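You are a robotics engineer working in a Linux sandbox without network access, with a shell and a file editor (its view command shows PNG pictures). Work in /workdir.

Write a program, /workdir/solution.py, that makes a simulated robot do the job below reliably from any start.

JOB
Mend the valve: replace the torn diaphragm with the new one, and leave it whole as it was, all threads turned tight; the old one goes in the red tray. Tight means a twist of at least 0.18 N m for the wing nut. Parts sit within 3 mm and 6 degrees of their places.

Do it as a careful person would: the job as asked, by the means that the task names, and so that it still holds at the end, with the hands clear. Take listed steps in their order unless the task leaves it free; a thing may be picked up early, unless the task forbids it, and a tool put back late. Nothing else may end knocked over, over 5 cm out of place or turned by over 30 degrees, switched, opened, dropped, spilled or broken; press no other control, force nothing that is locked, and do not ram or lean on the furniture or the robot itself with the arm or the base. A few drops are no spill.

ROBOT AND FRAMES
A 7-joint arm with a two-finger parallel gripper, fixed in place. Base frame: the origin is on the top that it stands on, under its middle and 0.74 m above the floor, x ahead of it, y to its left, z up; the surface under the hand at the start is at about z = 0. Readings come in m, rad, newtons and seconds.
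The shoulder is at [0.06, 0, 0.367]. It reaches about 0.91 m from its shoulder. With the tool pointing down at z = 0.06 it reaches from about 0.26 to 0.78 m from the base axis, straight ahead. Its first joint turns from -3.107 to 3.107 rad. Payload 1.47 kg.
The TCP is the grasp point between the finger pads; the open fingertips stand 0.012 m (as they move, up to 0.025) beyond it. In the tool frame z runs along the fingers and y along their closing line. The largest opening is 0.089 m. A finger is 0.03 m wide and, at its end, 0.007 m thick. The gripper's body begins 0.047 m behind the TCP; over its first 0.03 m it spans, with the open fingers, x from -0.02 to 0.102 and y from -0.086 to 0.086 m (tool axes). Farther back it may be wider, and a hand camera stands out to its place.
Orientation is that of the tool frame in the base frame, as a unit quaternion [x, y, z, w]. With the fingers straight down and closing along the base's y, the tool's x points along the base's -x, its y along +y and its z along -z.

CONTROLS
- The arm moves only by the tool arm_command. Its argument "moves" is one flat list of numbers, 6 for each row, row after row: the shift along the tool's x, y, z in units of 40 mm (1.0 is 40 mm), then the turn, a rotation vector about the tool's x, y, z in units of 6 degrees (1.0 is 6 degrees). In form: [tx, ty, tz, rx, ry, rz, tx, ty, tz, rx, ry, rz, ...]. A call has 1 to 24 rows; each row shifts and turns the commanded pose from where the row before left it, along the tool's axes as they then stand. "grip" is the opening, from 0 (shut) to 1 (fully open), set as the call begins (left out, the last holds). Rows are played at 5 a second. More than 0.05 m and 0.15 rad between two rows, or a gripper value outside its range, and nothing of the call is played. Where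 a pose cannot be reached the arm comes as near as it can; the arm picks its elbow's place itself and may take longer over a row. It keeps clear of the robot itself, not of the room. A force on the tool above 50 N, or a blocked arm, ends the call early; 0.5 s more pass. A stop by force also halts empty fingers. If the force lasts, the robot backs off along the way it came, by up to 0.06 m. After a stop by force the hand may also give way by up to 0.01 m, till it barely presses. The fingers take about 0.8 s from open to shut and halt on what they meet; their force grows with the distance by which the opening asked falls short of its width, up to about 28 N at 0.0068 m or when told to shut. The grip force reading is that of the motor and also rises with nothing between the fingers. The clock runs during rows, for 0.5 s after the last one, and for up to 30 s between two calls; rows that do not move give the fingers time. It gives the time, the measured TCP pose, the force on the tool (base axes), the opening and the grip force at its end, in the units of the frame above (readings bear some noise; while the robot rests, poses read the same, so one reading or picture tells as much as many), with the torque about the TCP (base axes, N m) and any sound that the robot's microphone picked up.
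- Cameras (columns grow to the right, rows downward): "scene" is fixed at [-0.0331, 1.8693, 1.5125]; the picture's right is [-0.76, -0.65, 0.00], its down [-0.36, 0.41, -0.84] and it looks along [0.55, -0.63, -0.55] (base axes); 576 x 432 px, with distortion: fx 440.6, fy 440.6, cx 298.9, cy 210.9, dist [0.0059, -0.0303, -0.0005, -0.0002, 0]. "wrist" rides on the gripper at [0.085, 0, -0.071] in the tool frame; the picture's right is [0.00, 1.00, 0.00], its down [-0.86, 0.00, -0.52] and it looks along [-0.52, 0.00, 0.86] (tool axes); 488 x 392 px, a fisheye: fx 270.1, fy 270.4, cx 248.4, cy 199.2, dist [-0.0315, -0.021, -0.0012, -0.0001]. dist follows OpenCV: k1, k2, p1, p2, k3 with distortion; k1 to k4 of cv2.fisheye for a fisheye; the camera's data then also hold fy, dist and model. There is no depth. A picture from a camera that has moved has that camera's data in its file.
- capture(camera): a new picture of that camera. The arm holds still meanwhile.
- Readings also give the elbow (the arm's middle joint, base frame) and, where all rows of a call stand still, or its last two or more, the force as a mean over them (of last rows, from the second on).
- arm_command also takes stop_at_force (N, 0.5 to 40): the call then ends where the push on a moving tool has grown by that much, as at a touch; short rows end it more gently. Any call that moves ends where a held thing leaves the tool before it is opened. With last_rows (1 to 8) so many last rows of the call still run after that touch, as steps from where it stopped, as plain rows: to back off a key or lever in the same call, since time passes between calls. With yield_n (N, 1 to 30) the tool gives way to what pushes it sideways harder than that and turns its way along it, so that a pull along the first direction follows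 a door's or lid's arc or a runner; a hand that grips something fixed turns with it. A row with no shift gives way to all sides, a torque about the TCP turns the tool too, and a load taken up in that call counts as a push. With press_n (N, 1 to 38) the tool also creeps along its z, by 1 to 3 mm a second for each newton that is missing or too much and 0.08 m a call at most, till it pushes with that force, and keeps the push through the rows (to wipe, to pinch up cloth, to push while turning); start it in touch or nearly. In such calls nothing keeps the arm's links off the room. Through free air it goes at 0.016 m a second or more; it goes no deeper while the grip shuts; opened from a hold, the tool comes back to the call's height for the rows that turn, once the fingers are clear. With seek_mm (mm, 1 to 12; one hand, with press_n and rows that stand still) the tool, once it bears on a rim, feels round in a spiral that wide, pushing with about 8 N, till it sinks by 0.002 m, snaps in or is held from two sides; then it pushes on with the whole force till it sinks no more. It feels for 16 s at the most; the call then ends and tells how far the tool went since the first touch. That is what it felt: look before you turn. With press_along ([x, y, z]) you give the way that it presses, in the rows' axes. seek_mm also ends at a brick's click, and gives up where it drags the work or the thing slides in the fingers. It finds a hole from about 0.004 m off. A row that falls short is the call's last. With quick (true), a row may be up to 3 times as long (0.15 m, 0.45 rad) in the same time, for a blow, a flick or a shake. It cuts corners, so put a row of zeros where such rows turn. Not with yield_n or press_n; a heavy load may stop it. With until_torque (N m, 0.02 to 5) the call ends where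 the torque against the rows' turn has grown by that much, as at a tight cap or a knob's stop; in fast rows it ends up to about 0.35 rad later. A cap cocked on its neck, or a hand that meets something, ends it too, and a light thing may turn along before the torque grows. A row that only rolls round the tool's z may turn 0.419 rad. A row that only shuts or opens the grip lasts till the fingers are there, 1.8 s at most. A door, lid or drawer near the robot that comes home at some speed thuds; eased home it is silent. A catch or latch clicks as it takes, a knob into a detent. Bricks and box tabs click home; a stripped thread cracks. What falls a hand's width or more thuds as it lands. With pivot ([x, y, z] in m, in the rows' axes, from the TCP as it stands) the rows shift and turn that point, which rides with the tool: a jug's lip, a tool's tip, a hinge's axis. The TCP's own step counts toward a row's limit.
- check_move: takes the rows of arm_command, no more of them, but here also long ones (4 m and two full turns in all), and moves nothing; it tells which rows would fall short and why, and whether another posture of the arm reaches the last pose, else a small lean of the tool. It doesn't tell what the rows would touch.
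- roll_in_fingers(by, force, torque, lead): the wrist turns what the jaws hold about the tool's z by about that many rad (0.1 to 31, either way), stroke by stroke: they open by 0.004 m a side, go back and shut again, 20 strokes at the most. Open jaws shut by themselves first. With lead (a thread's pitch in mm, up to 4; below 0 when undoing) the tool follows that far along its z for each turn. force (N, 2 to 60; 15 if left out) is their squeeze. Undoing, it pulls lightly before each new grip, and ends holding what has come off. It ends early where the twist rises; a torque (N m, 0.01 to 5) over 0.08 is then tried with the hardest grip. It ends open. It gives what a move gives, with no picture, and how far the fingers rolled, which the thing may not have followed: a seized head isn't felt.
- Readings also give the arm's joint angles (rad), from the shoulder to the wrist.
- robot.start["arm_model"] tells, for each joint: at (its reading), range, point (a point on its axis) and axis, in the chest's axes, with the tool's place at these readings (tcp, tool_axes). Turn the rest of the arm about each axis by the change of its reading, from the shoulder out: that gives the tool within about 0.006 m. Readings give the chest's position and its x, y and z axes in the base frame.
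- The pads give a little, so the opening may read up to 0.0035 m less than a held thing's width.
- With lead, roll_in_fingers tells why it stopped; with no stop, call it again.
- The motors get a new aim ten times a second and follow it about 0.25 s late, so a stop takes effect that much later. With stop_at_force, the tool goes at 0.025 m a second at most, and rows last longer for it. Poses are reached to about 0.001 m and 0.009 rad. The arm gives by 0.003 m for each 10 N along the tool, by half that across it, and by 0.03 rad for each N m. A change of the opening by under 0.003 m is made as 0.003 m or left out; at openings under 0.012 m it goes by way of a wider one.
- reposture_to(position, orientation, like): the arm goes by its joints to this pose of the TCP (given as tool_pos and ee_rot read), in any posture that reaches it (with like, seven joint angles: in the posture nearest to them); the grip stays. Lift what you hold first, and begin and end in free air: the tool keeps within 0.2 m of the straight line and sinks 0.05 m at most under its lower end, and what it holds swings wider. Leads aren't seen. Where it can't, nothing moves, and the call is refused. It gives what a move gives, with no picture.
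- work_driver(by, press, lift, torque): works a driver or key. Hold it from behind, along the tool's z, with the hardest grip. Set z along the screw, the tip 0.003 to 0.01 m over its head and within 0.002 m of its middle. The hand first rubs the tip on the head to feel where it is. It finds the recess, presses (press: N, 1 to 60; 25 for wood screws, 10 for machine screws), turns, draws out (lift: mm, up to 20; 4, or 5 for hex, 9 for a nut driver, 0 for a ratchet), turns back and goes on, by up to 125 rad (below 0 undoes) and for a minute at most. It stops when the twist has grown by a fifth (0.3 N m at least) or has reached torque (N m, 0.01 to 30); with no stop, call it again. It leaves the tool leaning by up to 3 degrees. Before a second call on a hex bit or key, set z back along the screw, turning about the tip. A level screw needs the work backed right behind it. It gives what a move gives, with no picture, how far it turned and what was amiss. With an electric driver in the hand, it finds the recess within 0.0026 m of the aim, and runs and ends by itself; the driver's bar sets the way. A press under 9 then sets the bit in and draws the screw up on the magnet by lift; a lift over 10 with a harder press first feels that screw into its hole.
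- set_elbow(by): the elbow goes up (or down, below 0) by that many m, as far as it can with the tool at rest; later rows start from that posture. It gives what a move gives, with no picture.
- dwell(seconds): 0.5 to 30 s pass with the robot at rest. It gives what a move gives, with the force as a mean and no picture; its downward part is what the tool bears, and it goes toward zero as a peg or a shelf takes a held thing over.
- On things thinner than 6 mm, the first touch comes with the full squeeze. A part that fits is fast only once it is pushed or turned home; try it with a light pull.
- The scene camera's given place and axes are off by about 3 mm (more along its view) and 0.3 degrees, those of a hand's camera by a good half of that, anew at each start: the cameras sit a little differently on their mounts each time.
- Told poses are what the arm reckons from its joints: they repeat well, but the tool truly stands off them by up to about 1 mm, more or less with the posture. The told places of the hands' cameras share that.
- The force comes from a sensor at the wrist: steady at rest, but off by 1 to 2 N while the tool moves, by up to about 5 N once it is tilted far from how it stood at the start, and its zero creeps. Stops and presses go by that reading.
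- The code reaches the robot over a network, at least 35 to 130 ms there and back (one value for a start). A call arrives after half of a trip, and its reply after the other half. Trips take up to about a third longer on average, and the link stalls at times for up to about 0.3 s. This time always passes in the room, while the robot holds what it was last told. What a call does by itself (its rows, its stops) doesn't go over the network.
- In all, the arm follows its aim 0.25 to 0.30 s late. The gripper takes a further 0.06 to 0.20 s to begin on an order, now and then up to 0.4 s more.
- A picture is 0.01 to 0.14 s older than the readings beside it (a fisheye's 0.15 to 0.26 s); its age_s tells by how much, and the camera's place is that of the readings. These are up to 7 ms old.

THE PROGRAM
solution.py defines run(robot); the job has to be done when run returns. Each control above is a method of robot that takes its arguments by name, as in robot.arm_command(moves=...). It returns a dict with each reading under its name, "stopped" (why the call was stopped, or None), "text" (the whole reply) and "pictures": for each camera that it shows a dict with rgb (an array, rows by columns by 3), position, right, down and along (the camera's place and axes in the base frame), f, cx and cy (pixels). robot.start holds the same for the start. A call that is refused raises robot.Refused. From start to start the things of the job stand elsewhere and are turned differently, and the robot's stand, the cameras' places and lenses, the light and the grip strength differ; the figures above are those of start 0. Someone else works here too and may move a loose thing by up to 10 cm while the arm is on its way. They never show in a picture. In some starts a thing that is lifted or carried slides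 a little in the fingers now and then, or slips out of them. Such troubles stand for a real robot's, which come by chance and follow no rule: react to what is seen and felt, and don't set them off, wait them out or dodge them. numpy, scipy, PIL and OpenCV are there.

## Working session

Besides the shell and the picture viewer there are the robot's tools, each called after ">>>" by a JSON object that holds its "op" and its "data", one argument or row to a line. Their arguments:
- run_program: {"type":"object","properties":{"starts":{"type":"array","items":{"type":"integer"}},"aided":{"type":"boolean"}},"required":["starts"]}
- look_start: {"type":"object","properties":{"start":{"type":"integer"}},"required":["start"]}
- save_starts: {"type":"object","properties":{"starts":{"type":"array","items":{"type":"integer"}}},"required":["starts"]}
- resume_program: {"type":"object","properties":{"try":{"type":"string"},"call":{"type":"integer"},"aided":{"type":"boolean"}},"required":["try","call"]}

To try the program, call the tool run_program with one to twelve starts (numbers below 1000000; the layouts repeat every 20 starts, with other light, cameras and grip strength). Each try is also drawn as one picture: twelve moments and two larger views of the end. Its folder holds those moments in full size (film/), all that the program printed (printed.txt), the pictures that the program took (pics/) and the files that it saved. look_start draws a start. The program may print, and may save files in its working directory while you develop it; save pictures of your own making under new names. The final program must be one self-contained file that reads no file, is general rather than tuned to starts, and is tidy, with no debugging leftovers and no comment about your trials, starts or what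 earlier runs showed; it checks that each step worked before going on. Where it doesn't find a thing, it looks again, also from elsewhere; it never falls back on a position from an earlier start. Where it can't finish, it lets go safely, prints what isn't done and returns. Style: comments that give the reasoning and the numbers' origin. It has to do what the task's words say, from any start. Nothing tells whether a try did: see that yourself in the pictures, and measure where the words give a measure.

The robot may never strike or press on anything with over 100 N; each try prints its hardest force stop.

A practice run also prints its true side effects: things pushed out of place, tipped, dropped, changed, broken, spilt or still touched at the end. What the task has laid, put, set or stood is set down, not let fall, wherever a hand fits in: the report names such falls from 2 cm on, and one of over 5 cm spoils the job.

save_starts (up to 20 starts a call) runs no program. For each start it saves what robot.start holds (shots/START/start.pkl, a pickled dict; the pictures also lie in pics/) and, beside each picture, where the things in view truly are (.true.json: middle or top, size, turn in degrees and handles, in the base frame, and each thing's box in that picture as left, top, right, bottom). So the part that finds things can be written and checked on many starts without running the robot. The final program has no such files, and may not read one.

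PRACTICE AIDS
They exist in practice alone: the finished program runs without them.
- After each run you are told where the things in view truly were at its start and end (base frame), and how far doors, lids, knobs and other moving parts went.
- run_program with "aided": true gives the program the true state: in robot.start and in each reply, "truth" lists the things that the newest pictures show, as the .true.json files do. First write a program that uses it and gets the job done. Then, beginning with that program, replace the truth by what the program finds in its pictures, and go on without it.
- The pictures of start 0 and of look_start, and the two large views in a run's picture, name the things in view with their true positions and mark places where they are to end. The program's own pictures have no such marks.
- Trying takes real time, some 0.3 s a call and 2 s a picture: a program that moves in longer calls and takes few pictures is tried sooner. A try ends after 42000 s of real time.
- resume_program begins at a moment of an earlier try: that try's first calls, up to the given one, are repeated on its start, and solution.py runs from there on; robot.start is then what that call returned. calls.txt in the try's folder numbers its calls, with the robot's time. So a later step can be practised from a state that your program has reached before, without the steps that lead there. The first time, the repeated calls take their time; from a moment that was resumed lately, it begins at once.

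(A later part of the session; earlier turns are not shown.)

```bash
cd /workdir && cat src/g_handling.py
```

```text
# --------------------------------------------------------------------------
# Looking and handling
# --------------------------------------------------------------------------

SURVEY_SPOTS = [(0.47, -0.08), (0.47, 0.10), (0.40, -0.20), (0.58, -0.08), (0.38, 0.05), (0.56, -0.24)]
SURVEY_HEIGHT = 0.34
# From this far back the camera sees a part well, and the fingertips are clear of the tallest one.
HOVER = 42 * MM
# Parts are carried this far above what is under them: enough for one that slides in the fingers, and no long fall.
CLEARANCE = 14 * MM


class Missing(Trouble):
    """A thing that a thorough search did not find."""


def backed_off(pose, distance=HOVER):
    position, axes = pose
    return position - distance * axes[:, 2], axes


class Handler:
    """Finds, takes, carries and sets down parts."""

    def __init__(self, robot):
        self.arm, self.scene = Arm(robot), Scene()
        self.idle_force, self.idle_twist = self.arm.force, self.arm.twist

    @property
    def held(self):
        return next(iter(self.scene.having('hand')), None)

    # ---- moving

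    def check_hold(self):
        """Follow the held part with the hand, and make sure that it is still held as it was."""
        arm, part = self.arm, self.held
        if not part:
            return
        part.position, part.axes = part.hold.part_pose(arm.position, arm.axes)
        if 'left the tool' in str(arm.now['stopped']):
            arm.rest(4)
        # The thinnest thing that the fingers can hold is a nut's wing, at 2.5 mm.
        if arm.gap < 1.2 * MM:
            part.where = 'lost'
            raise Trouble(f'the {part.name} has slipped out of the fingers')
        if not part.hold.usual or part.hold.pinch.matches(arm.gap):
            return
        # If a part slips while it rides on the bonnet's tube, the fingers shut on the tube. They
        # may have lifted it since, so they go down till it bears before they open.
        if any(other.pinches[0].matches(arm.gap) and level_distance(arm.position, other.position) < 10 * MM
               for other in self.scene.having('valve')):
            part.where = 'lost'
            arm.resync()
            self.feel_towards(at_height(arm.aim, part.seat[2] + TIP))
            arm.rest(4, part.hold.opening)
            raise Trouble(f'the {part.name} has slipped out of the fingers')
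        raise Trouble(f'the {part.name} has shifted in the fingers')

    def has_slid(self, view, part):
        """Whether the held part shows 3 mm or more down the fingers. Chance makes a difference of up to 4 edge points."""
        slides, others = np.arange(-2, 15) * MM, self.scene.all_but(part)
        merit = np.array([(confirmed([view], placed(part.shape, np.eye(3), slide * view.tool_axes[:, 2]), others,
                                     0.5 * MM) - 0.3).sum() for slide in slides])
        return merit.max() > merit[slides < 2.5 * MM].max() + 8

    def go(self, position, axes=None, via=(), **options):
        """A move through free air."""
        for route in (via, ()):
            stopped = self.arm.move(position, axes, route, **options)
            self.check_hold()
            if stopped:
                break
            if np.linalg.norm(self.arm.position - position) < 3 * MM:
                return
        raise Trouble(f'a move fell short ({stopped or "out of reach"})')

    def feel_towards(self, position, force=3.0, step=1.5 * MM):
        """Go on till something is touched; returns whether it was. The stop comes 0.25 s late,
        so at 1.5 mm a row the push grows by about 6 N more."""
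        stopped = self.arm.move(position, step=step, free=False, stop_at_force=force)
        self.check_hold()
        return bool(stopped)

    def safe_levels(self, poses, opening=None):
        """For each tool pose, the lowest height at which the hand and what it holds clear everything."""
        part, skyline = self.held, self.scene.skyline(self.held)
        points = [hand_points(round(gap, 3)) for gap in (self.arm.gap, opening or self.arm.gap)]
        points = np.vstack(points + ([part.hold.offset + part.skin @ part.hold.turn.T] if part else []))
        return np.array([(on_map(skyline, position + points @ axes.T) - points @ axes[2]).max() + CLEARANCE
                         for position, axes in poses])

    def route(self, position, axes, step, opening=None):
        """Poses on the way to there: up, round the robot as low as the things on the bench allow, and down."""
        start, start_axes = self.arm.aim, self.arm.aim_axes
        if level_distance(start, position) < 4 * MM and angle_between(axes, start_axes) < 6 * DEG:
            return []
        line = poses_between(start, start_axes, position, axes, 0.9 * step, 0.13)
        reaches = np.linspace(reach_of(start), reach_of(position), len(line))
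        bearings = np.linspace(bearing(start), bearing(position), len(line))
        arc = [(np.array([SHOULDER_X + r * np.cos(b), r * np.sin(b), point[2]]), turn)
               for r, b, (point, turn) in zip(reaches, bearings, line)]
        # The arm lags and cuts corners, so each pose is also as high as its neighbours must be.
        levels = np.pad(self.safe_levels(arc, opening), 1, mode='edge')
        return [(at_height(point, max(point[2], *levels[k:k + 3])), turn) for k, (point, turn) in enumerate(arc)]

    def travel(self, position, axes, opening=None):
        """Pictures are up to 0.26 s old, so the move ends with a row of rest."""
        step = 20 * MM if self.held else 35 * MM
        self.go(position, axes, self.route(position, axes, step, opening), step=step, opening=opening, after=1)

    def can_reach(self, pose, opening=None):
        """Whether the arm gets to that pose by way of the one that lies back along the fingers."""
        way = self.route(*backed_off(pose), 60 * MM, opening)
        return self.arm.reaches(*way[::len(way) // 6 + 1], backed_off(pose), pose)

    def straighten(self):
        """Leans can leave the elbow off to one side, which costs reach and roll; bring it back."""
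        arm = self.arm
        if abs(arm.now['joint angles'][2]) > 0.6 and not self.held:
            ahead = about_z(bearing(arm.aim))
            position = ahead[:, 0] * np.clip(reach_of(arm.aim), 0.35, 0.5) + [SHOULDER_X, 0, SURVEY_HEIGHT]
            self.travel(position, pointing_down(bearing(arm.aim)))
            arm.reposture(position, arm.aim_axes)

    # ---- looking

    def look(self):
        view, part = self.arm.look(), self.held
        if part:
            part.position, part.axes = part.hold.part_pose(view.tool, view.tool_axes)
        return view

    def look_down_on(self, point, height, roll=0.0):
        """A picture with that point near its middle. The camera looks back at 31 degrees."""
        ahead = min(0.6 * (height + 0.071) - 0.085, 0.04)
        position = at_height(point + about_z(bearing(point) + roll)[:, 0] * ahead, height)
        position += about_z(bearing(position))[:, 0] * (np.clip(reach_of(position), 0.28, 0.62) - reach_of(position))
        axes, opening = pointing_down(bearing(position) + roll), None if self.held else FULL_OPENING
        position[2] = max(height, self.safe_levels([(position, axes)], opening)[0])
        self.travel(position, axes, opening)
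        return self.look()

    def survey(self):
        """Find the valve, calibrate the camera on it, find the red tray and the spare, and share out the bare bench."""
        arm, scene = self.arm, self.scene
        self.go(at_height(arm.aim, max(arm.aim[2], SURVEY_HEIGHT)), opening=FULL_OPENING)
        arm.reposture(at_height(SURVEY_SPOTS[0], SURVEY_HEIGHT), pointing_down(0))
        views, spare = [], scene.parts['new diaphragm']
        for spot in SURVEY_SPOTS:
            self.go(at_height(spot, SURVEY_HEIGHT), pointing_down(0), after=1)
            view = self.look()
            views.append(view)
            if scene.position is None:
                scene.search_valve(view, blobs(view, 'yellow', 114 * MM)[:3])
            scene.red = bench_map(views, 'red', 12 * MM)
            if len(views) > 1 and scene.position is not None and clearance(scene.red).max() > 30 * MM:
                break
        if scene.position is None:
            raise Missing('the valve is not to be seen')
        self.calibrate()
        for view in views:
            view.remount(arm.mount)
        scene.bare = clearance(bench_map(views, 'wood')) > 0
        if not any(scene.search_part([view], spare, blobs(view, 'blue', 15 * MM)[:12], spare.rests[:1]) for view in views):
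            spare.position = (scene.position + [SHOULDER_X, 0, 0]) / 2
            self.find_part(spare)
        for part in sorted(scene.having('valve'), key=lambda part: -part.radius):
            if part.name != 'torn diaphragm':
                part.spot = next(iter(scene.free_spots(part)), None)

    def calibrate(self):
        """Views from four sides show how the camera sits; two from farther back pin its roll."""
        arm, scene = self.arm, self.scene
        for _ in range(3):
            views, middle = [], scene.position
            for roll, back, height in ((-90, 60, 200), (-135, 10, 160), (-45, 10, 160), (45, 10, 160),
                                       (135, 10, 160), (90, 60, 200)):
                yaw = bearing(middle) + roll * DEG
                self.go(at_height(middle - back * MM * about_z(yaw)[:, 0], height * MM), pointing_down(yaw), after=2)
                views.append(self.look())
            if scene.calibrate(views, arm.mount):
                for nut in scene.having('valve'):
                    if nut.is_nut:
                        scene.turn_on_seat(nut, yaw_of(scene.read_turn(views, nut)))
                return
            arm.mount[:] = 0
            self.find_valve()
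        raise Missing('the views of the valve do not agree')

    def find_valve(self):
        """Look for the valve anew, as it may have been moved by up to 0.1 m."""
        middle = self.scene.position
        self.go(at_height(self.arm.aim, max(self.arm.aim[2], 0.22)))
        for roll in (0, 90, -90):
            if self.scene.search_valve(self.look_down_on(middle, 0.22, roll * DEG), tiles_round(middle, 0.1)):
                return
        raise Missing('the valve is not to be seen')

    def hover_at_valve(self, pose_of, opening=None):
        """Go to a pose that depends on the valve's, and see the valve from there."""
        for _ in range(4):
            position, axes = pose_of()
            self.travel(position, axes, opening)
            view = self.look()
            if not self.scene.track_valve(view):
                self.find_valve()
            elif level_distance(pose_of()[0], position) < 4 * MM:
                return view
        raise Trouble('the valve does not stay in sight')

    def find_part(self, part):
        """Look for a part from three sides, first round its last place and then in widening rings:
        a round part that falls can roll a long way. Patches of its paint are looked at first."""
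        scene, last, visited = self.scene, at_height(part.position, 0), []
        stations = [last + radius * about_z(angle)[:, 0] for radius, count in ((0, 1), (0.16, 6), (0.32, 12))
                    for angle in np.arange(count) * 2 * np.pi / count]
        while stations:
            station = stations.pop(0)
            if visited and (station[0] < 0.1 or reach_of(station) > 0.72 or not -0.42 < station[1] < 0.36
                            or min(level_distance(station, place) for place in visited) < 70 * MM):
                continue
            visited.append(station)
            views = [self.look_down_on(station, 0.19, roll * DEG) for roll in (100, 0, -100)]
            patches = [at_height(patch, 0) for view in views
                       for patch in (blobs(view, part.paint, 12 * MM)[:3] if part.paint else [])]
            near = [patch for patch in patches if level_distance(patch, station) < 0.13]
            if scene.search_part(views, part, near) or scene.search_part(views, part, tiles_round(station, 0.11)):
                return
            if len(visited) < 6:
                stations = patches + stations
        raise Missing(f'the {part.name} is not to be seen')

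    # ---- taking

    def approach(self, part, hold):
        """Feel the way in along the fingers till they are round the part."""
        arm = self.arm
        position, axes = hold.tool_pose(part.position, part.axes)
        self.go(position + axes[:, 2] * ((arm.aim - position) @ axes[:, 2]), axes)
        if not self.feel_towards(position, 4.0, 2.5 * MM):
            return arm.settle(position, axes, 0.5 * MM)
        # A touch just short of the goal is the fingertips on what the part lies on.
        if np.linalg.norm(arm.position - position) > 2.5 * MM:
            raise Trouble(f'something is in the way to the {part.name}')
        self.go(arm.aim + 0.8 * MM * UP)

    def close_on(self, part, hold):
        """Shut the fingers; they centre the part between them."""
        arm = self.arm
        self.idle_force, self.idle_twist = arm.force, arm.twist
        arm.rest(5, 0.0)
        if not hold.pinch.matches(arm.gap):
            arm.rest(4, hold.opening)
            raise Trouble(f'the {part.name} is not between the fingers')
        hold.offset[::2] = ((part.position - arm.position) @ arm.axes)[::2]
        part.hold = hold

    def lift(self, part):
        """Draw a gripped part straight back. The valve is loose and weighs only 14.5 N,
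        so a part that sticks in it would take it along."""
        arm, was = self.arm, part.where
        seat = self.scene.seat_of(part)[0]
        engaged = seat[2] + part.entry - part.position[2] if level_distance(part.position, seat) < 10 * MM else 0.0
        start = arm.aim, arm.aim_axes
        part.where, part.put, part.fastened = 'hand', None, False
        arm.move(*backed_off(start, 6 * MM), step=MM, free=False, after=2)
        self.check_hold()
        stuck = arm.force[2] - self.idle_force[2] < -7
        if stuck or self.feel_towards(backed_off(start, max(engaged + 5 * MM, 12 * MM))[0], 7.0, 4 * MM):
            arm.move(*start, step=2 * MM, free=False, stop_at_force=20)
            self.check_hold()
            arm.rest(4, part.hold.opening)
            part.where = 'valve' if was == 'valve' else 'lost'
            raise Trouble(f'the {part.name} sticks')

    def drag_clear(self, part):
        """Press lightly on a part with the shut fingertips, which grip better than what it lies on, and draw it away."""
        arm, part.where, part.failed_grips = self.arm, 'lost', []
        way = next((way for way in ways_to_drag(self.scene, part)[:40] if self.can_reach(way[:2])), None)
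        if way is None:
            return
        position, axes, shift = way
        self.travel(*backed_off((position, axes)), 0.0)
        if self.feel_towards(position + 6 * MM * UP, 4.0, 3 * MM) or not self.feel_towards(position - 8 * MM * UP, 2.0):
            part.missed_at.append(part.position)
        else:
            arm.move(arm.aim + shift, step=3 * MM, free=False, press_n=3, press_along=(-axes[2]).tolist())
            part.position = part.position + shift
        arm.resync()
        self.feel_towards(backed_off((arm.aim + 5 * MM * UP, axes))[0], 10.0, 5 * MM)

    def pick_up(self, part):
        """Take a loose part. Someone may move it as the hand comes, so it is looked at up to the last moment."""
        arm, scene = self.arm, self.scene
        hold = next((hold for hold in islice(ways_to_take(scene, part), 60)
                     if self.can_reach(hold.tool_pose(part.position, part.axes), hold.opening)), None)
        if hold is None or len(part.failed_grips) > 4:
            self.drag_clear(part)
            raise Trouble(f'the {part.name} lay out of the fingers\' reach')
        place, axes = part.position, hold.tool_pose(part.position, part.axes)[1]
        part.failed_grips.append((place, axes))
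        self.travel(*backed_off(hold.tool_pose(part.position, part.axes)), hold.opening)
        if not scene.track_part(self.look(), part) or np.linalg.norm(part.position - place) > 6 * MM:
            part.where = 'lost'
            part.missed_at.append(place)
            part.failed_grips.pop()
            raise Trouble(f'the {part.name} is not where it was')
        part.where, place = 'lost', part.position
        self.approach(part, hold)
        if not scene.track_part(self.look(), part) or np.linalg.norm(part.position - place) > 3 * MM:
            raise Trouble(f'the {part.name} has moved')
        self.close_on(part, hold)
        self.lift(part)
        part.failed_grips, part.missed_at = [], []

    # ---- putting down

    def let_go(self, part):
        """Ease off the push, open and draw back. The arm gives 0.3 mm a newton."""
        arm = self.arm
        arm.move(arm.aim + np.clip(arm.now['force'][2] - 1.0, 0, 8) * GIVE * UP, free=False)
        self.check_hold()
        part.where = 'lost'
        arm.rest(4, part.hold.opening)
        self.go(*backed_off((arm.position, arm.aim_axes)), step=15 * MM, after=1)

    def set_down(self, part, spots, place):
        """Stand the held part on one of the spots, and see it stand there."""
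        scene = self.scene
        way = next((way for way in islice(ways_to_put(scene, part, spots), 60) if self.can_reach(way[1:])), None)
        if way is None:
            raise Trouble(f'the hand has no room to set the {part.name} down')
        spot, position, axes = way
        self.travel(position + (CLEARANCE if part.hold.usual else 25 * MM) * UP, axes)
        # Squeezed rubber judders against a hard floor, so a diaphragm is let go a hair above it.
        if part.hold.pinch.is_soft:
            self.feel_towards(position + 1.5 * MM * UP)
        elif not self.feel_towards(position - 8 * MM * UP):
            raise Trouble(f'nothing is under the {part.name}')
        self.let_go(part)
        part.put = place
        if place == 'bench':
            part.spot = spot
        # One that was let go with a tilt has toppled, and has to be searched for.
        if abs(part.axes[2, 2]) > np.cos(8 * DEG):
            part.lay(part.position, part.axes)
            part.position, part.axes = at_height(part.position, spot[2]), about_z(yaw_of(part.axes))
            if not scene.track_part(self.look(), part):
                part.where = 'lost'

    def discard(self, part):
        scene = self.scene
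        middle = scene.red_tray if scene.red.any() else scene.position
        for roll in (0, 50, -50):
            spots = scene.tray_spots(self.look_down_on(middle, 0.16 + abs(roll) * 2 * MM, roll * DEG))
            if spots:
                return self.set_down(part, spots, 'tray')
        raise Trouble('the red tray is not to be seen')
```

```bash
cd /workdir && cat src/h_job.py; cat tmp/hooks.py; cat tmp/x_slip.py
```

```text
# --------------------------------------------------------------------------
# The repair
# --------------------------------------------------------------------------

# The fingers close on a nut's hub, and turn this far before its wings bear on them.
WING_LAG = 18 * DEG
# 0.18 N m is asked for. The margin is three times the scatter of a mean of three readings;
# much more would turn the loose valve on the bench.
TIGHT = 0.25


class Repair(Handler):
    """Takes the valve apart and puts it together again."""

    def __init__(self, robot):
        super().__init__(robot)
        self.unsettled = False
        self.axis = None

    def heading_at(self, part):
        """The hand's yaw over a part's seat: the coil, nuts and bracket set it, and the round
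        parts are taken from the side, where both studs are in view."""
        scene = self.scene
        along = yaw_of(scene.seat_of(part)[1]) if part.period else yaw_of(scene.axes) + np.pi / 2
        return bearing(scene.position) + wrap(along - bearing(scene.position), np.pi)

    def look_at_seat(self, part):
        """Bring the open hand over a part on the valve; returns the picture from there."""
        def above():
            return backed_off(usual_hold(part, self.heading_at(part)).tool_pose(part.position, part.axes))
        return self.hover_at_valve(above, usual_hold(part, 0.0).opening)

    def grip_on_valve(self, part):
        self.look_at_seat(part)
        hold = usual_hold(part, self.heading_at(part))
        self.axis = hold.tool_pose(part.position, part.axes)[0]
        part.failed_grips.append((part.position, self.arm.aim_axes))
        # After two vain tries it is not as it is thought to be. A nut can't have left its stud.
        if len(part.failed_grips) > 2 and not part.is_nut:
            part.where, part.failed_grips = 'lost', []
            raise Trouble(f'the {part.name} is not in its seat')
        self.approach(part, hold)
        self.close_on(part, hold)
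        part.failed_grips = []

    def take_from_valve(self, part):
        self.grip_on_valve(part)
        if part.is_nut:
            self.unscrew(part)
        self.lift(part)

    # ---- wing nuts

    def turn_nut(self, nut, roll, **options):
        """With the hub held, roll the hand to there and follow the thread; returns whether it was stopped."""
        arm = self.arm
        before = roll_of(self.axis, arm.aim_axes)
        climb = max((roll - before) / (2 * np.pi) * PITCH, -max(nut.rise, 0.0))
        stopped = arm.move(self.axis + climb * UP, pointing_down(bearing(self.axis) + roll), free=False, **options)
        nut.rise += (roll_of(self.axis, arm.axes) - before) / (2 * np.pi) * PITCH
        self.axis[2] += climb
        self.scene.turn_on_seat(nut, yaw_of(arm.axes) - np.sign(roll - before) * WING_LAG)
        return bool(stopped)

    def regrip(self, nut, back):
        """Open, roll half a turn back round the nut and take its hub again."""
        arm = self.arm
        # A grip beside the stud's axis shows as a side force; the arm gives 0.15 mm a newton across.
        self.axis[:2] += np.clip((arm.force - self.idle_force)[:2] * 0.06 * MM, -0.5 * MM, 0.5 * MM)
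        self.axis[2] = nut.seat[2] + max(nut.rise, 0.0) + nut.tips + TIP
        axes = about_z(back * np.pi) @ arm.aim_axes
        arm.rest(1, nut.hold.opening)
        if arm.move(arm.aim, axes, turn=0.4, after=1):
            raise Trouble(f'the fingers caught on the {nut.name}')
        arm.settle(self.axis, axes, 0.6 * MM)
        self.close_on(nut, nut.hold)

    def unscrew(self, nut):
        """Half turns anticlockwise, till a light pull lifts the nut."""
        arm = self.arm
        for _ in range(20):
            if self.turn_nut(nut, 90 * DEG):
                raise Trouble(f'the {nut.name} does not turn')
            if nut.rise > nut.proud - 0.3 * MM:
                start = arm.position[2]
                for _ in range(8):
                    arm.move(arm.aim + MM * UP, free=False, after=3)
                    if arm.force[2] - self.idle_force[2] < -2.5:
                        break
                    if arm.position[2] - start > 3 * MM:
                        nut.hold, nut.rise = usual_hold(nut, yaw_of(arm.axes)), nut.proud
                        return
                arm.move(self.axis, free=False)
            self.regrip(nut, -1)
        raise Trouble(f'the {nut.name} does not come off')

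    def tighten(self, nut):
        """Turn by 5 degrees, or about 0.04 N m, at a time till the nut is tight; False if the wrist runs out
        of roll first. The twist is read right after each step, as it relaxes at rest."""
        arm, twists = self.arm, [0.0] * 3
        while np.mean(twists[-3:]) < TIGHT:
            roll = roll_of(self.axis, arm.aim_axes) - 5 * DEG
            if roll < -155 * DEG:
                return False
            if self.turn_nut(nut, roll):
                raise Trouble(f'the hand was stopped at the {nut.name}')
            twists.append(arm.twist - self.idle_twist)
        return True

    def screw_on(self, nut):
        """Half turns clockwise till the nut seats, then tighten it."""
        arm = self.arm
        for _ in range(18):
            seated = self.turn_nut(nut, -90 * DEG, until_torque=0.1) or arm.twist - self.idle_twist > 0.1
            if seated and self.tighten(nut):
                break
            self.regrip(nut, 1)
        else:
            nut.rise = nut.proud
            self.take_off_again(nut, 'does not run down')
        if nut.rise > 1.2 * MM:
            self.take_off_again(nut, 'binds before it is down')
        nut.rise, nut.fastened = 0.0, True
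        arm.rest(4, nut.hold.opening)
        self.go(arm.position + HOVER * UP)

    # ---- the cap

    def press_home(self, cap):
        """Push the cap on with the shut fingertips, harder each time, till it is heard to snap."""
        arm = self.arm
        for force in (18, 28, 38):
            if 'snap' in arm.sounds:
                break
            self.look_at_seat(cap)
            top = cap.position + (cap.height + TIP) * UP
            self.go(top + 8 * MM * UP, opening=0.0, after=4)
            if not self.feel_towards(top - 3 * MM * UP):
                cap.where = 'lost'
                raise Trouble('the cap is not under the fingertips')
            arm.press(force, 12)
            self.go(top + 20 * MM * UP)
        if 'snap' not in arm.sounds:
            self.grip_on_valve(cap)
            self.take_off_again(cap, 'does not snap home')
        cap.fastened = True

    def take_off_again(self, part, complaint):
        if part.is_nut:
            self.unscrew(part)
        self.lift(part)
        raise Trouble(f'the {part.name} {complaint}')

    # ---- fitting

    def seat_pose(self, part):
        """The tool pose that puts the held part in its seat; a nut's leaves the wrist half a turn to go."""
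        position, axes = self.scene.seat_of(part)
        position[2] = part.seat[2] + part.proud
        if part.is_nut or not part.period:
            yaw = bearing(position) + 90 * DEG if part.is_nut else self.heading_at(part)
            axes = pointing_down(yaw) @ part.hold.turn
        return part.hold.tool_pose(position, axes)

    def insert(self, part):
        """Lower the held part into its seat. Where it catches on a rim, it stands 3 mm or more too high:
        a push lets the chamfers work, and if that fails the hand feels round for the way in."""
        arm = self.arm

        def above():
            position, axes = self.seat_pose(part)
            return at_height(position, self.safe_levels([(position, axes)])[0]), axes
        view = self.hover_at_valve(above)
        # Its depth can be felt only in a known hold. A third slide in a row would more likely be a trick of the light.
        if part.slides < 2 and self.has_slid(view, part):
            part.slides += 1
            raise Trouble(f'the {part.name} has slid in the fingers')
        position, axes = self.seat_pose(part)
        entrance = position + (part.entry - part.proud + 7 * MM) * UP
        self.go(at_height(position, arm.aim[2]), axes)
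        if self.feel_towards(entrance, 4.0, 4 * MM):
            raise Trouble(f'something is in the way of the {part.name}')
        arm.settle(entrance, axes, 0.3 * MM)
        for _ in range(3):
            if not self.feel_towards(position - 4 * MM * UP):
                raise Trouble(f'the {part.name} meets no seat')
            for options in ({}, {'seek_mm': 3}):
                if arm.position[2] - position[2] > (1.8 if options else 0.8) * MM:
                    arm.press(6, **options)
                    self.check_hold()
            if arm.position[2] - position[2] <= 1.8 * MM:
                return
        raise Trouble(f'the {part.name} does not go into its place')

    def fit(self, part):
        arm, scene = self.arm, self.scene
        arm.sounds = ''
        self.insert(part)
        if part.is_nut:
            part.where, part.rise, self.axis = 'valve', part.proud, arm.position
            return self.screw_on(part)
        self.let_go(part)
        part.where = part.put = 'valve'
        scene.set_valve(scene.position, scene.axes)
        self.check_seat(part)

    def check_seat(self, part):
        """See that a part sits in its seat. Nothing but the hand has set the coil's turn, so that is measured."""
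        scene = self.scene
        view = self.look_at_seat(part)
        if not scene.shows_seated(view, part):
            part.where = 'lost'
        elif part.name == 'coil':
            # The terminals have to face the camera: from the side they blend with the plate's lettering.
            roll = np.clip(roll_of(part.position, part.axes), -150 * DEG, 150 * DEG)
            self.travel(self.arm.aim, pointing_down(bearing(part.position) + roll))
            axes = scene.read_turn([view, self.look()], part)
            if not scene.in_seat(part, part.position, axes):
                part.lay(part.position, axes)

    # ---- the order of work

    def arrived(self, part, goal):
        if goal == 'valve':
            return part.where == 'valve' and (part.fastened or not part.proud)
        if goal == 'tray':
            return part.where == 'loose' and part.put == 'tray' and self.scene.in_red_tray(part)
        return (part.where == 'loose' and part.upright and part.spot is not None
                and level_distance(part.position, part.spot) < 20 * MM)

    def locate(self, part, goal):
        """Find a lost part. If it fell on the open valve, it may have upset what was already in there."""
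        scene = self.scene
        over_valve = level_distance(part.position, scene.position) < 50 * MM
        try:
            self.find_part(part)
        except Missing:
            # A part that was felt to go home, and shows nowhere else, is there but hard to see.
            if part.put != 'valve':
                raise
            part.lay(*scene.seat_of(part))
        if not part.is_nut and scene.in_seat(part, part.position, part.axes):
            part.where = 'valve'
            scene.set_valve(scene.position, scene.axes)
        if goal == 'valve' and over_valve and scene.parts['bonnet'].where != 'valve':
            for other in scene.having('valve'):
                if other is not part:
                    self.check_seat(other)

    def advance(self, part, goal):
        """One step towards having the part on the bench, in the red tray or on the valve.
        A part that can't be taken in the usual hold is first stood on a free spot."""
        self.straighten()
        if part.where == 'lost':
            return self.locate(part, goal)
        if part.where == goal == 'valve':
            if not part.is_nut:
                return self.press_home(part)
            self.grip_on_valve(part)
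            return self.screw_on(part)
        if part.where == 'valve':
            self.take_from_valve(part)
        elif part.where == 'loose':
            self.pick_up(part)
        if goal == 'bench' or not part.hold.usual:
            self.set_down(part, self.scene.free_spots(part), 'bench')
        elif goal == 'tray':
            self.discard(part)
        else:
            self.fit(part)

    def get_clear(self):
        """After a step that failed, bring the hand into free air. A hold that has failed is not trusted again."""
        arm, part = self.arm, self.held
        arm.resync()
        if part:
            part.hold.usual = False
        else:
            arm.rest(4, max(arm.gap, 36 * MM))
        self.feel_towards(backed_off((arm.aim, arm.aim_axes), 20 * MM)[0], 10.0, 5 * MM)
        level = self.safe_levels([(arm.aim, arm.aim_axes)])[0] if part else 0.17
        self.feel_towards(at_height(arm.aim, max(arm.aim[2], level)), 10.0, 5 * MM)
        self.unsettled = False

    def work_through(self, steps):
        """Work on the first of the steps (part, goal) that isn't done, till all are. A part that is off the valve
        but can't be got where it should go is left for later, as the rest may make room."""
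        effort, left = Counter(), set()
        while pending := [(part, goal) for part, goal in steps if part not in left and not self.arrived(part, goal)]:
            part, goal = pending[0]
            effort[part] += 1
            try:
                if self.unsettled:
                    self.get_clear()
                self.advance(part, goal)
            except Trouble as trouble:
                print(f'Setback: {trouble}.')
                self.unsettled = True
                effort[part] += 10 * isinstance(trouble, Missing)
            if effort[part] > 30 and not self.arrived(part, goal):
                if goal == 'valve' or part.where in ('valve', 'hand'):
                    raise Trouble(f'the {part.name} cannot be brought to the {goal}')
                left.add(part)

    def mend(self):
        """The leaflet's order, backwards and then forwards."""
        *outer, torn, spare = self.scene.parts.values()
        self.survey()
        self.work_through([(part, 'bench') for part in outer] + [(torn, 'tray')])
        # The spare has only been seen from afar.
        spare.where = 'lost'
        self.work_through([(part, 'valve') for part in [spare, *outer[::-1]]])
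        if torn.where == 'loose' and not self.scene.track_part(self.look_down_on(torn.position, 0.12), torn):
            torn.where = 'lost'
        self.work_through([(torn, 'tray')])

    def withdraw(self):
        """Put down what is still held, and take the open hand up and away from the work."""
        arm, part = self.arm, self.held
        if self.unsettled or part:
            self.get_clear()
        if part:
            try:
                self.set_down(part, self.scene.free_spots(part), 'bench')
            except Trouble:
                if self.held:
                    self.feel_towards(at_height(arm.aim, 0.0), 4.0, 3 * MM)
                    self.let_go(part)
        self.go(at_height(arm.aim, max(arm.aim[2], 0.2)))
        self.go(at_height(arm.aim, SURVEY_HEIGHT), opening=FULL_OPENING)

    def unfinished(self):
        *outer, torn, spare = self.scene.parts.values()
        notes = [] if self.arrived(torn, 'tray') else ['the torn diaphragm has not been laid in the red tray']
        if torn.where == 'valve':
            outer = [part for part in outer if part.where != 'valve' or part.rise]
        return notes + [f'the {part.name} is not {"fastened" if part.where == "valve" else "in its place"}'
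                        for part in [spare, *outer[::-1]] if not self.arrived(part, 'valve')]


def run(robot):
    repair = Repair(robot)
    for stage in (repair.mend, repair.withdraw):
        try:
            stage()
        except Trouble as trouble:
            print(f'Stopped: {trouble}.')
    notes = repair.unfinished()
    print('Not done: ' + '; '.join(notes) + '.' if notes else 'The valve is mended.')


# ---- dev hooks
import pickle, builtins, traceback, time as _time, functools
_f=open('log.txt','w')
np.set_printoptions(precision=1,suppress=True,linewidth=250)
_D=[0]; _N=[0,0]; _H=[None]
def log(*a): builtins.print(' '*_D[0]+' '.join(str(x) for x in a),file=_f,flush=True)
def print(*a): builtins.print(*a); log('PRINT',*a)
def _state(h):
    sc=h.scene
    return dict(valve=(sc.position,sc.axes),mount=h.arm.mount.copy(),
        parts={n:dict(where=p.where,position=p.position,axes=p.axes,hold=None if p.hold is None else dict(offset=p.hold.offset,turn=p.hold.turn,opening=p.hold.opening,usual=p.hold.usual,pinch=p.pinches.index(p.hold.pinch)),
                      seat_yaw=p.seat_yaw,spot=p.spot,rise=p.rise,put=p.put,fastened=p.fastened) for n,p in sc.parts.items()},
        bare=np.packbits(sc.bare),red=np.packbits(sc.red),aim=(h.arm.aim.copy(),h.arm.aim_axes.copy()),idle=(h.idle_force,h.idle_twist),call=_N[1])
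_call=Arm.call
def _cl(self,control,**a):
    _N[1]+=1
    r=_call(self,control,**a)
    st=r.get('stopped')
    if r.get('heard') or (st and 'as much as was asked' not in st): log('! c%d'%_N[1],r.get('time_s'),st,r.get('heard') or '')
    if control=='check_move' and 'every row is in reach' not in r['text']: log('  unreachable:',r['text'][:160].replace('\n',' '))
    return r
Arm.call=_cl
_look=Arm.look
def _lk(self):
    v=_look(self); _N[0]+=1
    pickle.dump(dict(pic=v.picture,gap=v.gap,truth=self.now.get('truth'),where=[f.name for f in traceback.extract_stack()[-9:-1]],**_state(_H[0])),open('p%03d.pkl'%_N[0],'wb'))
    return v
Arm.look=_lk
_init=Handler.__init__
def _in(self,robot): _init(self,robot); _H[0]=self
Handler.__init__=_in
_TN={'cap':'coil cap','coil':'solenoid coil','bracket':'clamp bracket','bonnet':'valve bonnet'}
def _truth(part):
    nm=_TN.get(part.name,'wing nut' if 'nut' in part.name else part.name)
    ts=[t for t in _H[0].arm.now.get('truth') or [] if nm in t['name']]
    if not ts or part.position is None: return ''
    c=part.position+part.axes@[0.005*(part.name=='coil'),0,part.height/2]
    t=min(ts,key=lambda t:np.linalg.norm(np.array(t['centre'])-c))
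    return 'TRUE-est %s tilt %s/%.0f yaw %.0f'%((np.array(t['centre'])-c)*1000,t['tilt'],np.degrees(np.arccos(np.clip(part.axes[2,2],-1,1))),np.degrees(wrap(t['yaw']*DEG-yaw_of(part.axes)-np.pi/2*(part.name=='coil'))))
def _now():
    a=_H[0].arm; l=a.now
    return 'p %s yaw %.0f lean %.0f F %s Mz %.2f gap %.1f'%(a.position*1000,np.degrees(yaw_of(a.axes)),np.degrees(np.arcsin(a.axes[2,0])),np.array(l['force']),l['moment'][2],l['finger_gap']*1000)
def _trace(cls,name,deep=True,extra=None):
    fn=getattr(cls,name)
    @functools.wraps(fn)
    def w(self,*a,**k):
        part=next((x for x in a if isinstance(x,Part)),None); t0=_time.process_time()
        head='%s(%s)'%(name,', '.join([part.name+':'+part.where]*1+[x for x in a if isinstance(x,str)]) if part else '')
        if deep: log('%.0fs c%d >'%(_H[0].arm.now['time_s'],_N[1]),head); _D[0]+=1
        try: r=fn(self,*a,**k)
        except Trouble as e:
            _D[0]-=deep; log('c%d X'%_N[1],head,e,'|',_now(),'q',np.array(_H[0].arm.now['joint angles'])); raise
        _D[0]-=deep; cpu=_time.process_time()-t0
        if not deep: log('c%d p%d'%(_N[1],_N[0]),head,'->',r if isinstance(r,(bool,np.bool_)) else '',extra(self,part,a) if extra else _now(),'cpu %.1f'%cpu if cpu>3 else '')
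        return r
    setattr(cls,name,w)
def _pp(self,part,a): return 'at %s tilt %.0f %s'%(part.position*1000,np.degrees(np.arccos(np.clip(part.axes[2,2],-1,1))),_truth(part)) if part.position is not None else ''
for n in 'survey find_valve find_part pick_up set_down discard straighten'.split()[:-1]: _trace(Handler,n)
for n in 'take_from_valve fit screw_on press_home get_clear withdraw'.split(): _trace(Repair,n)
for n in 'approach close_on lift let_go drag_clear'.split(): _trace(Handler,n,False)
for n in 'insert unscrew tighten'.split(): _trace(Repair,n,False)
_trace(Repair,'turn_nut',False,lambda s,p,a:'rise %.2f '%(p.rise*1000)+_now())
_trace(Repair,'check_seat',False,lambda s,p,a:p.where+' '+_truth(p))
_trace(Arm,'press',False); _trace(Arm,'reposture',False)
_trace(Scene,'search_part',False,_pp)
_adv=Repair.advance
def _ad(self,part,goal):
    pickle.dump(_state(self),open('s%04d.pkl'%_N[1],'wb')); return _adv(self,part,goal)
Repair.advance=_ad
_tv=Scene.track_valve
def _tv2(self,view):
    p,y=self.position,yaw_of(self.axes); ok=_tv(self,view)
    log('valve p%d'%_N[0],ok,(self.position-p)[:2]*1000,'%.2f'%np.degrees(wrap(yaw_of(self.axes)-y)),'agree %.2f'%agreement([view],placed(VALVE_BODY,self.axes,self.position),self.solids('valve','loose','hand')))
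    return ok
Scene.track_valve=_tv2
_tp=Scene.track_part
def _tp2(self,view,part):
    p,y=part.position,yaw_of(part.axes); ok=_tp(self,view,part)
    log('part p%d'%_N[0],part.name,ok,(part.position-p)[:2]*1000,'%.1f'%np.degrees(wrap(yaw_of(part.axes)-y)),'agree %.2f'%agreement([view],part.shape,self.all_but(part)),_truth(part))
    return ok
Scene.track_part=_tp2
_ap=Handler.approach
def _ap2(self,part,hold):
    if not hold.usual: log('hold pinch',part.pinches.index(hold.pinch),'offset',hold.offset*1000,'opening %.0f'%(hold.opening*1000),'righting %.0f'%np.degrees(righting_lean(part,hold.turn)))
    return _ap(self,part,hold)
Handler.approach=_ap2
def _restore(job,s):
    sc=job.scene; sc.position,sc.axes=s['valve']; job.arm.mount[:]=s['mount']; job.arm.aim,job.arm.aim_axes=s['aim']; job.idle_force,job.idle_twist=s['idle']
    sc.bare,sc.red=(np.unpackbits(s[k])[:len(CELLS)].reshape(BENCH.shape[:2]).astype(bool) for k in('bare','red'))
    for n,d in s['parts'].items():
        p=sc.parts[n]
        for k in 'where position axes seat_yaw spot rise put fastened'.split(): setattr(p,k,d[k])
        h=d['hold']; p.hold=h and Hold(p.pinches[h['pinch']],h['offset'],h['turn'],h['opening'],h['usual'])
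_run=run
def run(robot):
    t0=_time.process_time()
    try: _run(robot); log('END cpu %.0f'%(_time.process_time()-t0))
    except Exception: log(traceback.format_exc()); builtins.print('FAILED',traceback.format_exc()[-600:])

# ---- experiment: deliberate drops in mid-carry, to exercise the recovery
_travel=Handler.travel; _dropped=Counter(); _rng=[None]; _P=0.5
def _tr(self,position,axes,opening=None):
    part=self.held; arm=self.arm
    if _rng[0] is None: _rng[0]=np.random.default_rng(int(abs(self.scene.position[0])*1e6))
    names=[f.name for f in traceback.extract_stack()]
    phase='on' if 'insert' in names else 'off'
    if part and part.hold.usual and not _dropped[part.name,phase] and not (phase=='off' and part.name=='new diaphragm'):
        _dropped[part.name,phase]+=1
        if _rng[0].random()<_P:
            way=self.route(position,axes,20*MM)+[(position,axes)]
            k=int(_rng[0].random()**1.3*len(way)); k=len(way)-1-k if phase=='on' else k
            if k>1: arm.move(*way[k-1],way[:k-1],step=20*MM)
            self.check_hold()
            arm.move(*way[k],step=20*MM,opening=part.hold.pinch.width+8*MM,after=2); arm.rest(6,0.0)
            log('DROP',part.name,phase,'%d/%d'%(k,len(way)),'at',(arm.position-self.scene.position)@self.scene.axes*1000)
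            self.check_hold()
    return _travel(self,position,axes,opening)
Handler.travel=_tr
# give up sooner on a part, to save time
_fp=Handler.find_part; _fn=Counter()
def _f2(self,part):
    _fn[part.name]+=1
    if _fn[part.name]>9: raise Missing('dev: too many searches')
    return _fp(self,part)
Handler.find_part=_f2
```

```bash
cd /workdir; cat tmp/sum2.py; python3 tmp/sum2.py 028_start47 | cut -c1-170 | head -90
```

```text
import sys,glob,re
# sum2.py run [regex on part]: compact recovery trace
r=sys.argv[1]; pat=sys.argv[2] if len(sys.argv)>2 else ''
last=None
for l in open('/workdir/runs/%s/log.txt'%r):
    s=l.strip()
    if re.search(r'search_part.*False|dev: too|slipped out|grew',s): continue
    if not (s.startswith(('DROP','hold pinch','unreach','! c')) or re.search(r'search_part|drag_clear| X (approach|close_on|lift|pick_up|set_down|find_part|insert|take_from|get_clear|drag|withdraw)|^part p\d+ .*False',s)): continue
    if s.startswith('! c') and re.search('None (pop|snap)|it sank|left the tool',s): continue
    s=re.sub(r'\s+',' ',s); s=s.replace(' wing nut','N').replace('search_part','S').replace('TRUE-est','err').replace('the commanded pose is now the measured one','')
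    s=re.sub(r' F \[.*?\] Mz \S+','',s); s=re.sub(r'(-?\d+)\.\d?(?=[ \]])',r'\1',s)
    key=re.sub(r'c\d+ X \w+\(.*?\)','',s)
    if key==last: continue
    last=key
    if s.startswith('unreach'): s=s[:0] if not pat=='u' else s[:140]
    if s: print(s[:200])
c18 p8 S(new diaphragm:lost) -> True at [181 -79 -2] tilt 0 err [5 0 6] tilt 0/0 yaw 175
DROP cap off 0/18 at [ 0 -0 153]
c37 p12 S(cap:lost) -> True at [355 -64 106] tilt 0 err [0 0 0] tilt 0/0 yaw -1 cpu 9.4
DROP firstN off 2/19 at [ 10 -7 153]
c159 p20 S(firstN:lost) -> True at [344 -70 74] tilt 6 err [-2 -2 4] tilt 71/6 yaw -9 cpu 41.0
c163 p20 drag_clear(firstN:loose) -> p [335 -76 174 ] yaw 31 lean -0 gap 0.0
c163 X pick_up(firstN:loose) the firstN lay out of the fingers' reach | p [335 -76 174 ] yaw 31 lean -0 gap 0 q [-0 -0 -0 2 -0 0 -0]
c172 p23 S(firstN:lost) -> True at [345 -74 91] tilt 180 err [-3 0 3] tilt 71/180 yaw 17 cpu 32.4
hold pinch 0 offset [-9 0 19] opening 32 righting 180
c194 p28 S(firstN:lost) -> True at [460 2 5] tilt 90 err [-0 -0 0] tilt 90/90 yaw -179 cpu 31.4
hold pinch 1 offset [14 0 21] opening 37 righting -90
c220 p33 S(firstN:lost) -> True at [306 175 9] tilt 121 err [-0 0 -0] tilt 121/121 yaw 180 cpu 26.2
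hold pinch 1 offset [-16 0 16] opening 48 righting 121
c246 p38 S(firstN:lost) -> True at [607 114 9] tilt 121 err [-1 0 -0] tilt 121/121 yaw 180 cpu 24.2
hold pinch 1 offset [-16 0 16] opening 48 righting 121
c269 p43 S(firstN:lost) -> True at [604 114 9] tilt 121 err [ 0 0 -0] tilt 121/121 yaw 179 cpu 23.5
hold pinch 1 offset [-16 -0 16] opening 48 righting 121
c289 X find_part(firstN:lost) a move fell short (out of reach) | p [616 133 190] yaw 46 lean 0 gap 88 q [ 0 1 -1 0 -1 -1 2]
c299 X find_part(firstN:lost) a move fell short (out of reach) | p [597 139 235] yaw 67 lean -0 gap 88 q [ 0 1 -0 0 -3 -1 2]
c304 X find_part(firstN:lost) a move fell short (out of reach) | p [595 145 233] yaw 86 lean -0 gap 88 q [ 0 1 -0 0 -3 -1 1]
DROP secondN off 1/17 at [-58 -1 127]
c408 p50 S(secondN:lost) -> True at [377 -27 80 ] tilt 0 err [-0 0 0 ] tilt 0/0 yaw 179 cpu 28.2
DROP bonnet off 3/17 at [-47 6 166]
c582 X find_part(bonnet:lost) the bonnet is not to be seen | p [ 639 -220 190] yaw -121 lean 0 gap 88 q [ 0 1 -1 1 1 1 1]
c712 X find_part(bonnet:lost) the bonnet is not to be seen | p [ 639 -220 189] yaw -121 lean -0 gap 88 q [ 0 0 -0 1 0 1 1]
c842 X find_part(bonnet:lost) the bonnet is not to be seen | p [ 639 -220 189] yaw -121 lean 0 gap 88 q [ 0 0 -1 1 0 1 1]
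c851 X approach(plunger:valve) something is in the way to the plunger | p [355 -64 99] yaw -31 lean -0 gap 29 q [-0 0 0 2 -0 0 0]
c858 X approach(plunger:valve) something is in the way to the plunger | p [355 -63 99] yaw -30 lean 0 gap 29 q [-0 0 0 2 -0 0 0]
c863 X take_from_valve(plunger:valve) the plunger is not in its seat | p [354 -64 136] yaw -31 lean 0 gap 29 q [-0 -0 0 2 0 0 0]
c872 p224 S(plunger:lost) -> True at [354 -63 54] tilt 0 err [ 0 -0 0] tilt 0/0 yaw 0 cpu 9.4
c876 X approach(plunger:valve) something is in the way to the plunger | p [355 -64 99] yaw -31 lean -0 gap 30 q [-0 0 -0 2 0 0 0]
c883 X approach(plunger:valve) something is in the way to the plunger | p [355 -64 98] yaw -31 lean 0 gap 30 q [-0 0 -0 2 -0 0 0]
c888 X take_from_valve(plunger:valve) the plunger is not in its seat | p [354 -63 137] yaw -31 lean -0 gap 30 q [-0 -0 -0 2 -0 0 0]
c897 p230 S(plunger:lost) -> True at [355 -63 54] tilt 0 err [-0 -0 0] tilt 0/0 yaw 0 cpu 8.0
c901 X approach(plunger:valve) something is in the way to the plunger | p [355 -63 99 ] yaw -31 lean 0 gap 29 q [-0 0 -0 2 0 0 0]
c908 X approach(plunger:valve) something is in the way to the plunger | p [355 -64 98] yaw -31 lean 0 gap 29 q [-0 0 -0 2 0 0 0]
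c913 X take_from_valve(plunger:valve) the plunger is not in its seat | p [354 -63 137] yaw -31 lean -0 gap 29 q [-0 -0 -0 2 -0 0 0]
c922 p236 S(plunger:lost) -> True at [355 -63 53] tilt 0 err [-0 -0 1] tilt 0/0 yaw 0 cpu 7.8
c926 X approach(plunger:valve) something is in the way to the plunger | p [355 -63 99] yaw -31 lean 0 gap 29 q [-0 0 -0 2 0 0 0]
c938 X take_from_valve(plunger:valve) the plunger is not in its seat | p [355 -64 136] yaw -31 lean 0 gap 30 q [-0 -0 -0 2 -0 0 0]
c947 p242 S(plunger:lost) -> True at [355 -63 54] tilt 0 err [-0 -0 0] tilt 0/0 yaw 0 cpu 8.3
c951 X approach(plunger:valve) something is in the way to the plunger | p [355 -64 97] yaw -31 lean -0 gap 29 q [-0 0 -0 2 0 0 0]
c958 X approach(plunger:valve) something is in the way to the plunger | p [355 -63 100] yaw -31 lean 0 gap 30 q [-0 0 -0 2 0 0 0]
c963 X take_from_valve(plunger:valve) the plunger is not in its seat | p [355 -63 137] yaw -31 lean 0 gap 30 q [-0 -0 -0 2 -0 0 0]
c972 p248 S(plunger:lost) -> True at [355 -63 54] tilt 0 err [-0 -0 0] tilt 0/0 yaw 0 cpu 7.8
c976 X approach(plunger:valve) something is in the way to the plunger | p [355 -64 98] yaw -31 lean -0 gap 30 q [-0 0 -0 2 0 0 0]
c983 X approach(plunger:valve) something is in the way to the plunger | p [354 -63 99] yaw -31 lean -0 gap 30 q [-0 0 -0 2 0 0 0]
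c988 X take_from_valve(plunger:valve) the plunger is not in its seat | p [355 -63 136] yaw -31 lean 0 gap 30 q [-0 -0 -0 2 -0 0 0]
c997 p254 S(plunger:lost) -> True at [355 -63 53] tilt 0 err [-0 -0 1] tilt 0/0 yaw 0 cpu 7.6
c1001 X approach(plunger:valve) something is in the way to the plunger | p [355 -64 98] yaw -31 lean -0 gap 30 q [-0 0 -0 2 0 0 0]
c1008 X approach(plunger:valve) something is in the way to the plunger | p [355 -64 98] yaw -31 lean 0 gap 29 q [-0 0 -0 2 0 0 0]
c1013 X take_from_valve(plunger:valve) the plunger is not in its seat | p [355 -62 136] yaw -31 lean -0 gap 29 q [-0 -0 -0 2 -0 0 0]
c1022 p260 S(plunger:lost) -> True at [354 -63 54] tilt 0 err [ 0 -0 0] tilt 0/0 yaw 0 cpu 7.6
c1026 X approach(plunger:valve) something is in the way to the plunger | p [355 -64 99] yaw -31 lean -0 gap 30 q [-0 0 -0 2 0 0 0]
c1033 X approach(plunger:valve) something is in the way to the plunger | p [356 -64 98] yaw -31 lean 0 gap 29 q [-0 0 -0 2 0 0 0]
c1038 X take_from_valve(plunger:valve) the plunger is not in its seat | p [355 -63 137] yaw -31 lean 0 gap 29 q [-0 -0 -0 2 -0 0 0]
c1045 X approach(torn diaphragm:valve) something is in the way to the torn diaphragm | p [355 -64 101] yaw -31 lean -0 gap 35 q [-0 0 -0 2 0 0 0]
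c1052 X approach(torn diaphragm:valve) something is in the way to the torn diaphragm | p [355 -63 102 ] yaw -31 lean 0 gap 35 q [-0 0 -0 2 0 0 0]
c1057 X take_from_valve(torn diaphragm:valve) the torn diaphragm is not in its seat | p [355 -63 119] yaw -31 lean -0 gap 35 q [-0 -0 -0 2 -0 0 0]
c1066 p269 S(torn diaphragm:lost) -> True at [354 -63 45 ] tilt 0 err [ 0 -0 0 ] tilt 0/0 yaw 0 cpu 14.7
c1070 X approach(torn diaphragm:valve) something is in the way to the torn diaphragm | p [354 -63 101] yaw -31 lean -0 gap 37 q [-0 0 -0 2 0 0 0]
c1077 X approach(torn diaphragm:valve) something is in the way to the torn diaphragm | p [355 -64 101] yaw -31 lean 0 gap 37 q [-0 0 -0 2 0 0 0]
c1082 X take_from_valve(torn diaphragm:valve) the torn diaphragm is not in its seat | p [354 -63 119] yaw -31 lean 0 gap 37 q [-0 -0 -0 2 -0 0 0]
c1091 p275 S(torn diaphragm:lost) -> True at [354 -64 44] tilt 0 err [0 0 0] tilt 0/0 yaw -121 cpu 14.5
c1095 X approach(torn diaphragm:valve) something is in the way to the torn diaphragm | p [354 -63 102 ] yaw -31 lean -0 gap 36 q [-0 0 -0 2 0 0 0]
c1102 X approach(torn diaphragm:valve) something is in the way to the torn diaphragm | p [355 -64 101] yaw -31 lean 0 gap 36 q [-0 0 -0 2 0 0 0]
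c1107 X take_from_valve(torn diaphragm:valve) the torn diaphragm is not in its seat | p [354 -63 119] yaw -31 lean -0 gap 36 q [-0 -0 -0 2 -0 0 0]
c1116 p281 S(torn diaphragm:lost) -> True at [355 -63 45] tilt 0 err [ 0 -0 -0] tilt 0/0 yaw -121 cpu 14.0
c1120 X approach(torn diaphragm:valve) something is in the way to the torn diaphragm | p [355 -64 101] yaw -31 lean -0 gap 37 q [ 0 0 -0 2 0 0 0]
c1127 X approach(torn diaphragm:valve) something is in the way to the torn diaphragm | p [355 -64 102] yaw -31 lean 0 gap 37 q [ 0 0 -0 2 0 0 0]
c1132 X take_from_valve(torn diaphragm:valve) the torn diaphragm is not in its seat | p [355 -63 119 ] yaw -31 lean -0 gap 37 q [-0 -0 -0 2 -0 0 0]
c1141 p287 S(torn diaphragm:lost) -> True at [354 -63 45] tilt 0 err [ 0 -0 -0] tilt 0/0 yaw 0 cpu 13.5
c1145 X approach(torn diaphragm:valve) something is in the way to the torn diaphragm | p [354 -63 101] yaw -31 lean -0 gap 37 q [ 0 0 -0 2 0 0 0]
c1152 X approach(torn diaphragm:valve) something is in the way to the torn diaphragm | p [355 -63 102] yaw -31 lean 0 gap 37 q [ 0 0 -0 2 0 0 0]
c1157 X take_from_valve(torn diaphragm:valve) the torn diaphragm is not in its seat | p [355 -63 119] yaw -31 lean 0 gap 37 q [ 0 -0 -0 2 -0 0 0]
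c1166 p293 S(torn diaphragm:lost) -> True at [354 -64 47] tilt 0 err [ 0 -0 -2] tilt 0/0 yaw 0 cpu 13.9
c1171 X approach(torn diaphragm:lost) something is in the way to the torn diaphragm | p [353 -64 100] yaw -15 lean 0 gap 36 q [ 0 0 -0 2 0 0 0 ]
c1180 p297 S(torn diaphragm:lost) -> True at [354 -65 45] tilt 0 err [ 0 1 -0] tilt 0/0 yaw -121 cpu 13.8
c1184 X approach(torn diaphragm:valve) something is in the way to the torn diaphragm | p [355 -63 101] yaw -31 lean -0 gap 36 q [ 0 0 -0 2 0 0 0]
c1189 X take_from_valve(torn diaphragm:valve) the torn diaphragm is not in its seat | p [354 -63 120 ] yaw -31 lean -0 gap 36 q [ 0 -0 -0 2 -0 0 0]
c1198 p302 S(torn diaphragm:lost) -> True at [354 -64 47 ] tilt 0 err [ 0 0 -2 ] tilt 0/0 yaw -0 cpu 14.2
c1202 X approach(torn diaphragm:valve) something is in the way to the torn diaphragm | p [354 -63 102] yaw -31 lean 0 gap 37 q [ 0 0 -0 2 0 0 0]
c1209 X approach(torn diaphragm:valve) something is in the way to the torn diaphragm | p [355 -64 101] yaw -31 lean 0 gap 37 q [ 0 0 -0 2 0 0 0]
c1214 X take_from_valve(torn diaphragm:valve) the torn diaphragm is not in its seat | p [354 -63 119] yaw -31 lean -0 gap 37 q [ 0 -0 -0 2 -0 0 0]
c1223 p308 S(torn diaphragm:lost) -> True at [354 -64 47] tilt 0 err [ 0 0 -2] tilt 0/0 yaw 0 cpu 14.8
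c1228 X approach(torn diaphragm:lost) something is in the way to the torn diaphragm | p [355 -65 99] yaw -15 lean 0 gap 36 q [ 0 0 -0 2 0 0 0 ]
c1237 p312 S(torn diaphragm:lost) -> True at [354 -65 46 ] tilt 0 err [ 0 1 -1 ] tilt 0/0 yaw -121 cpu 14.9
```

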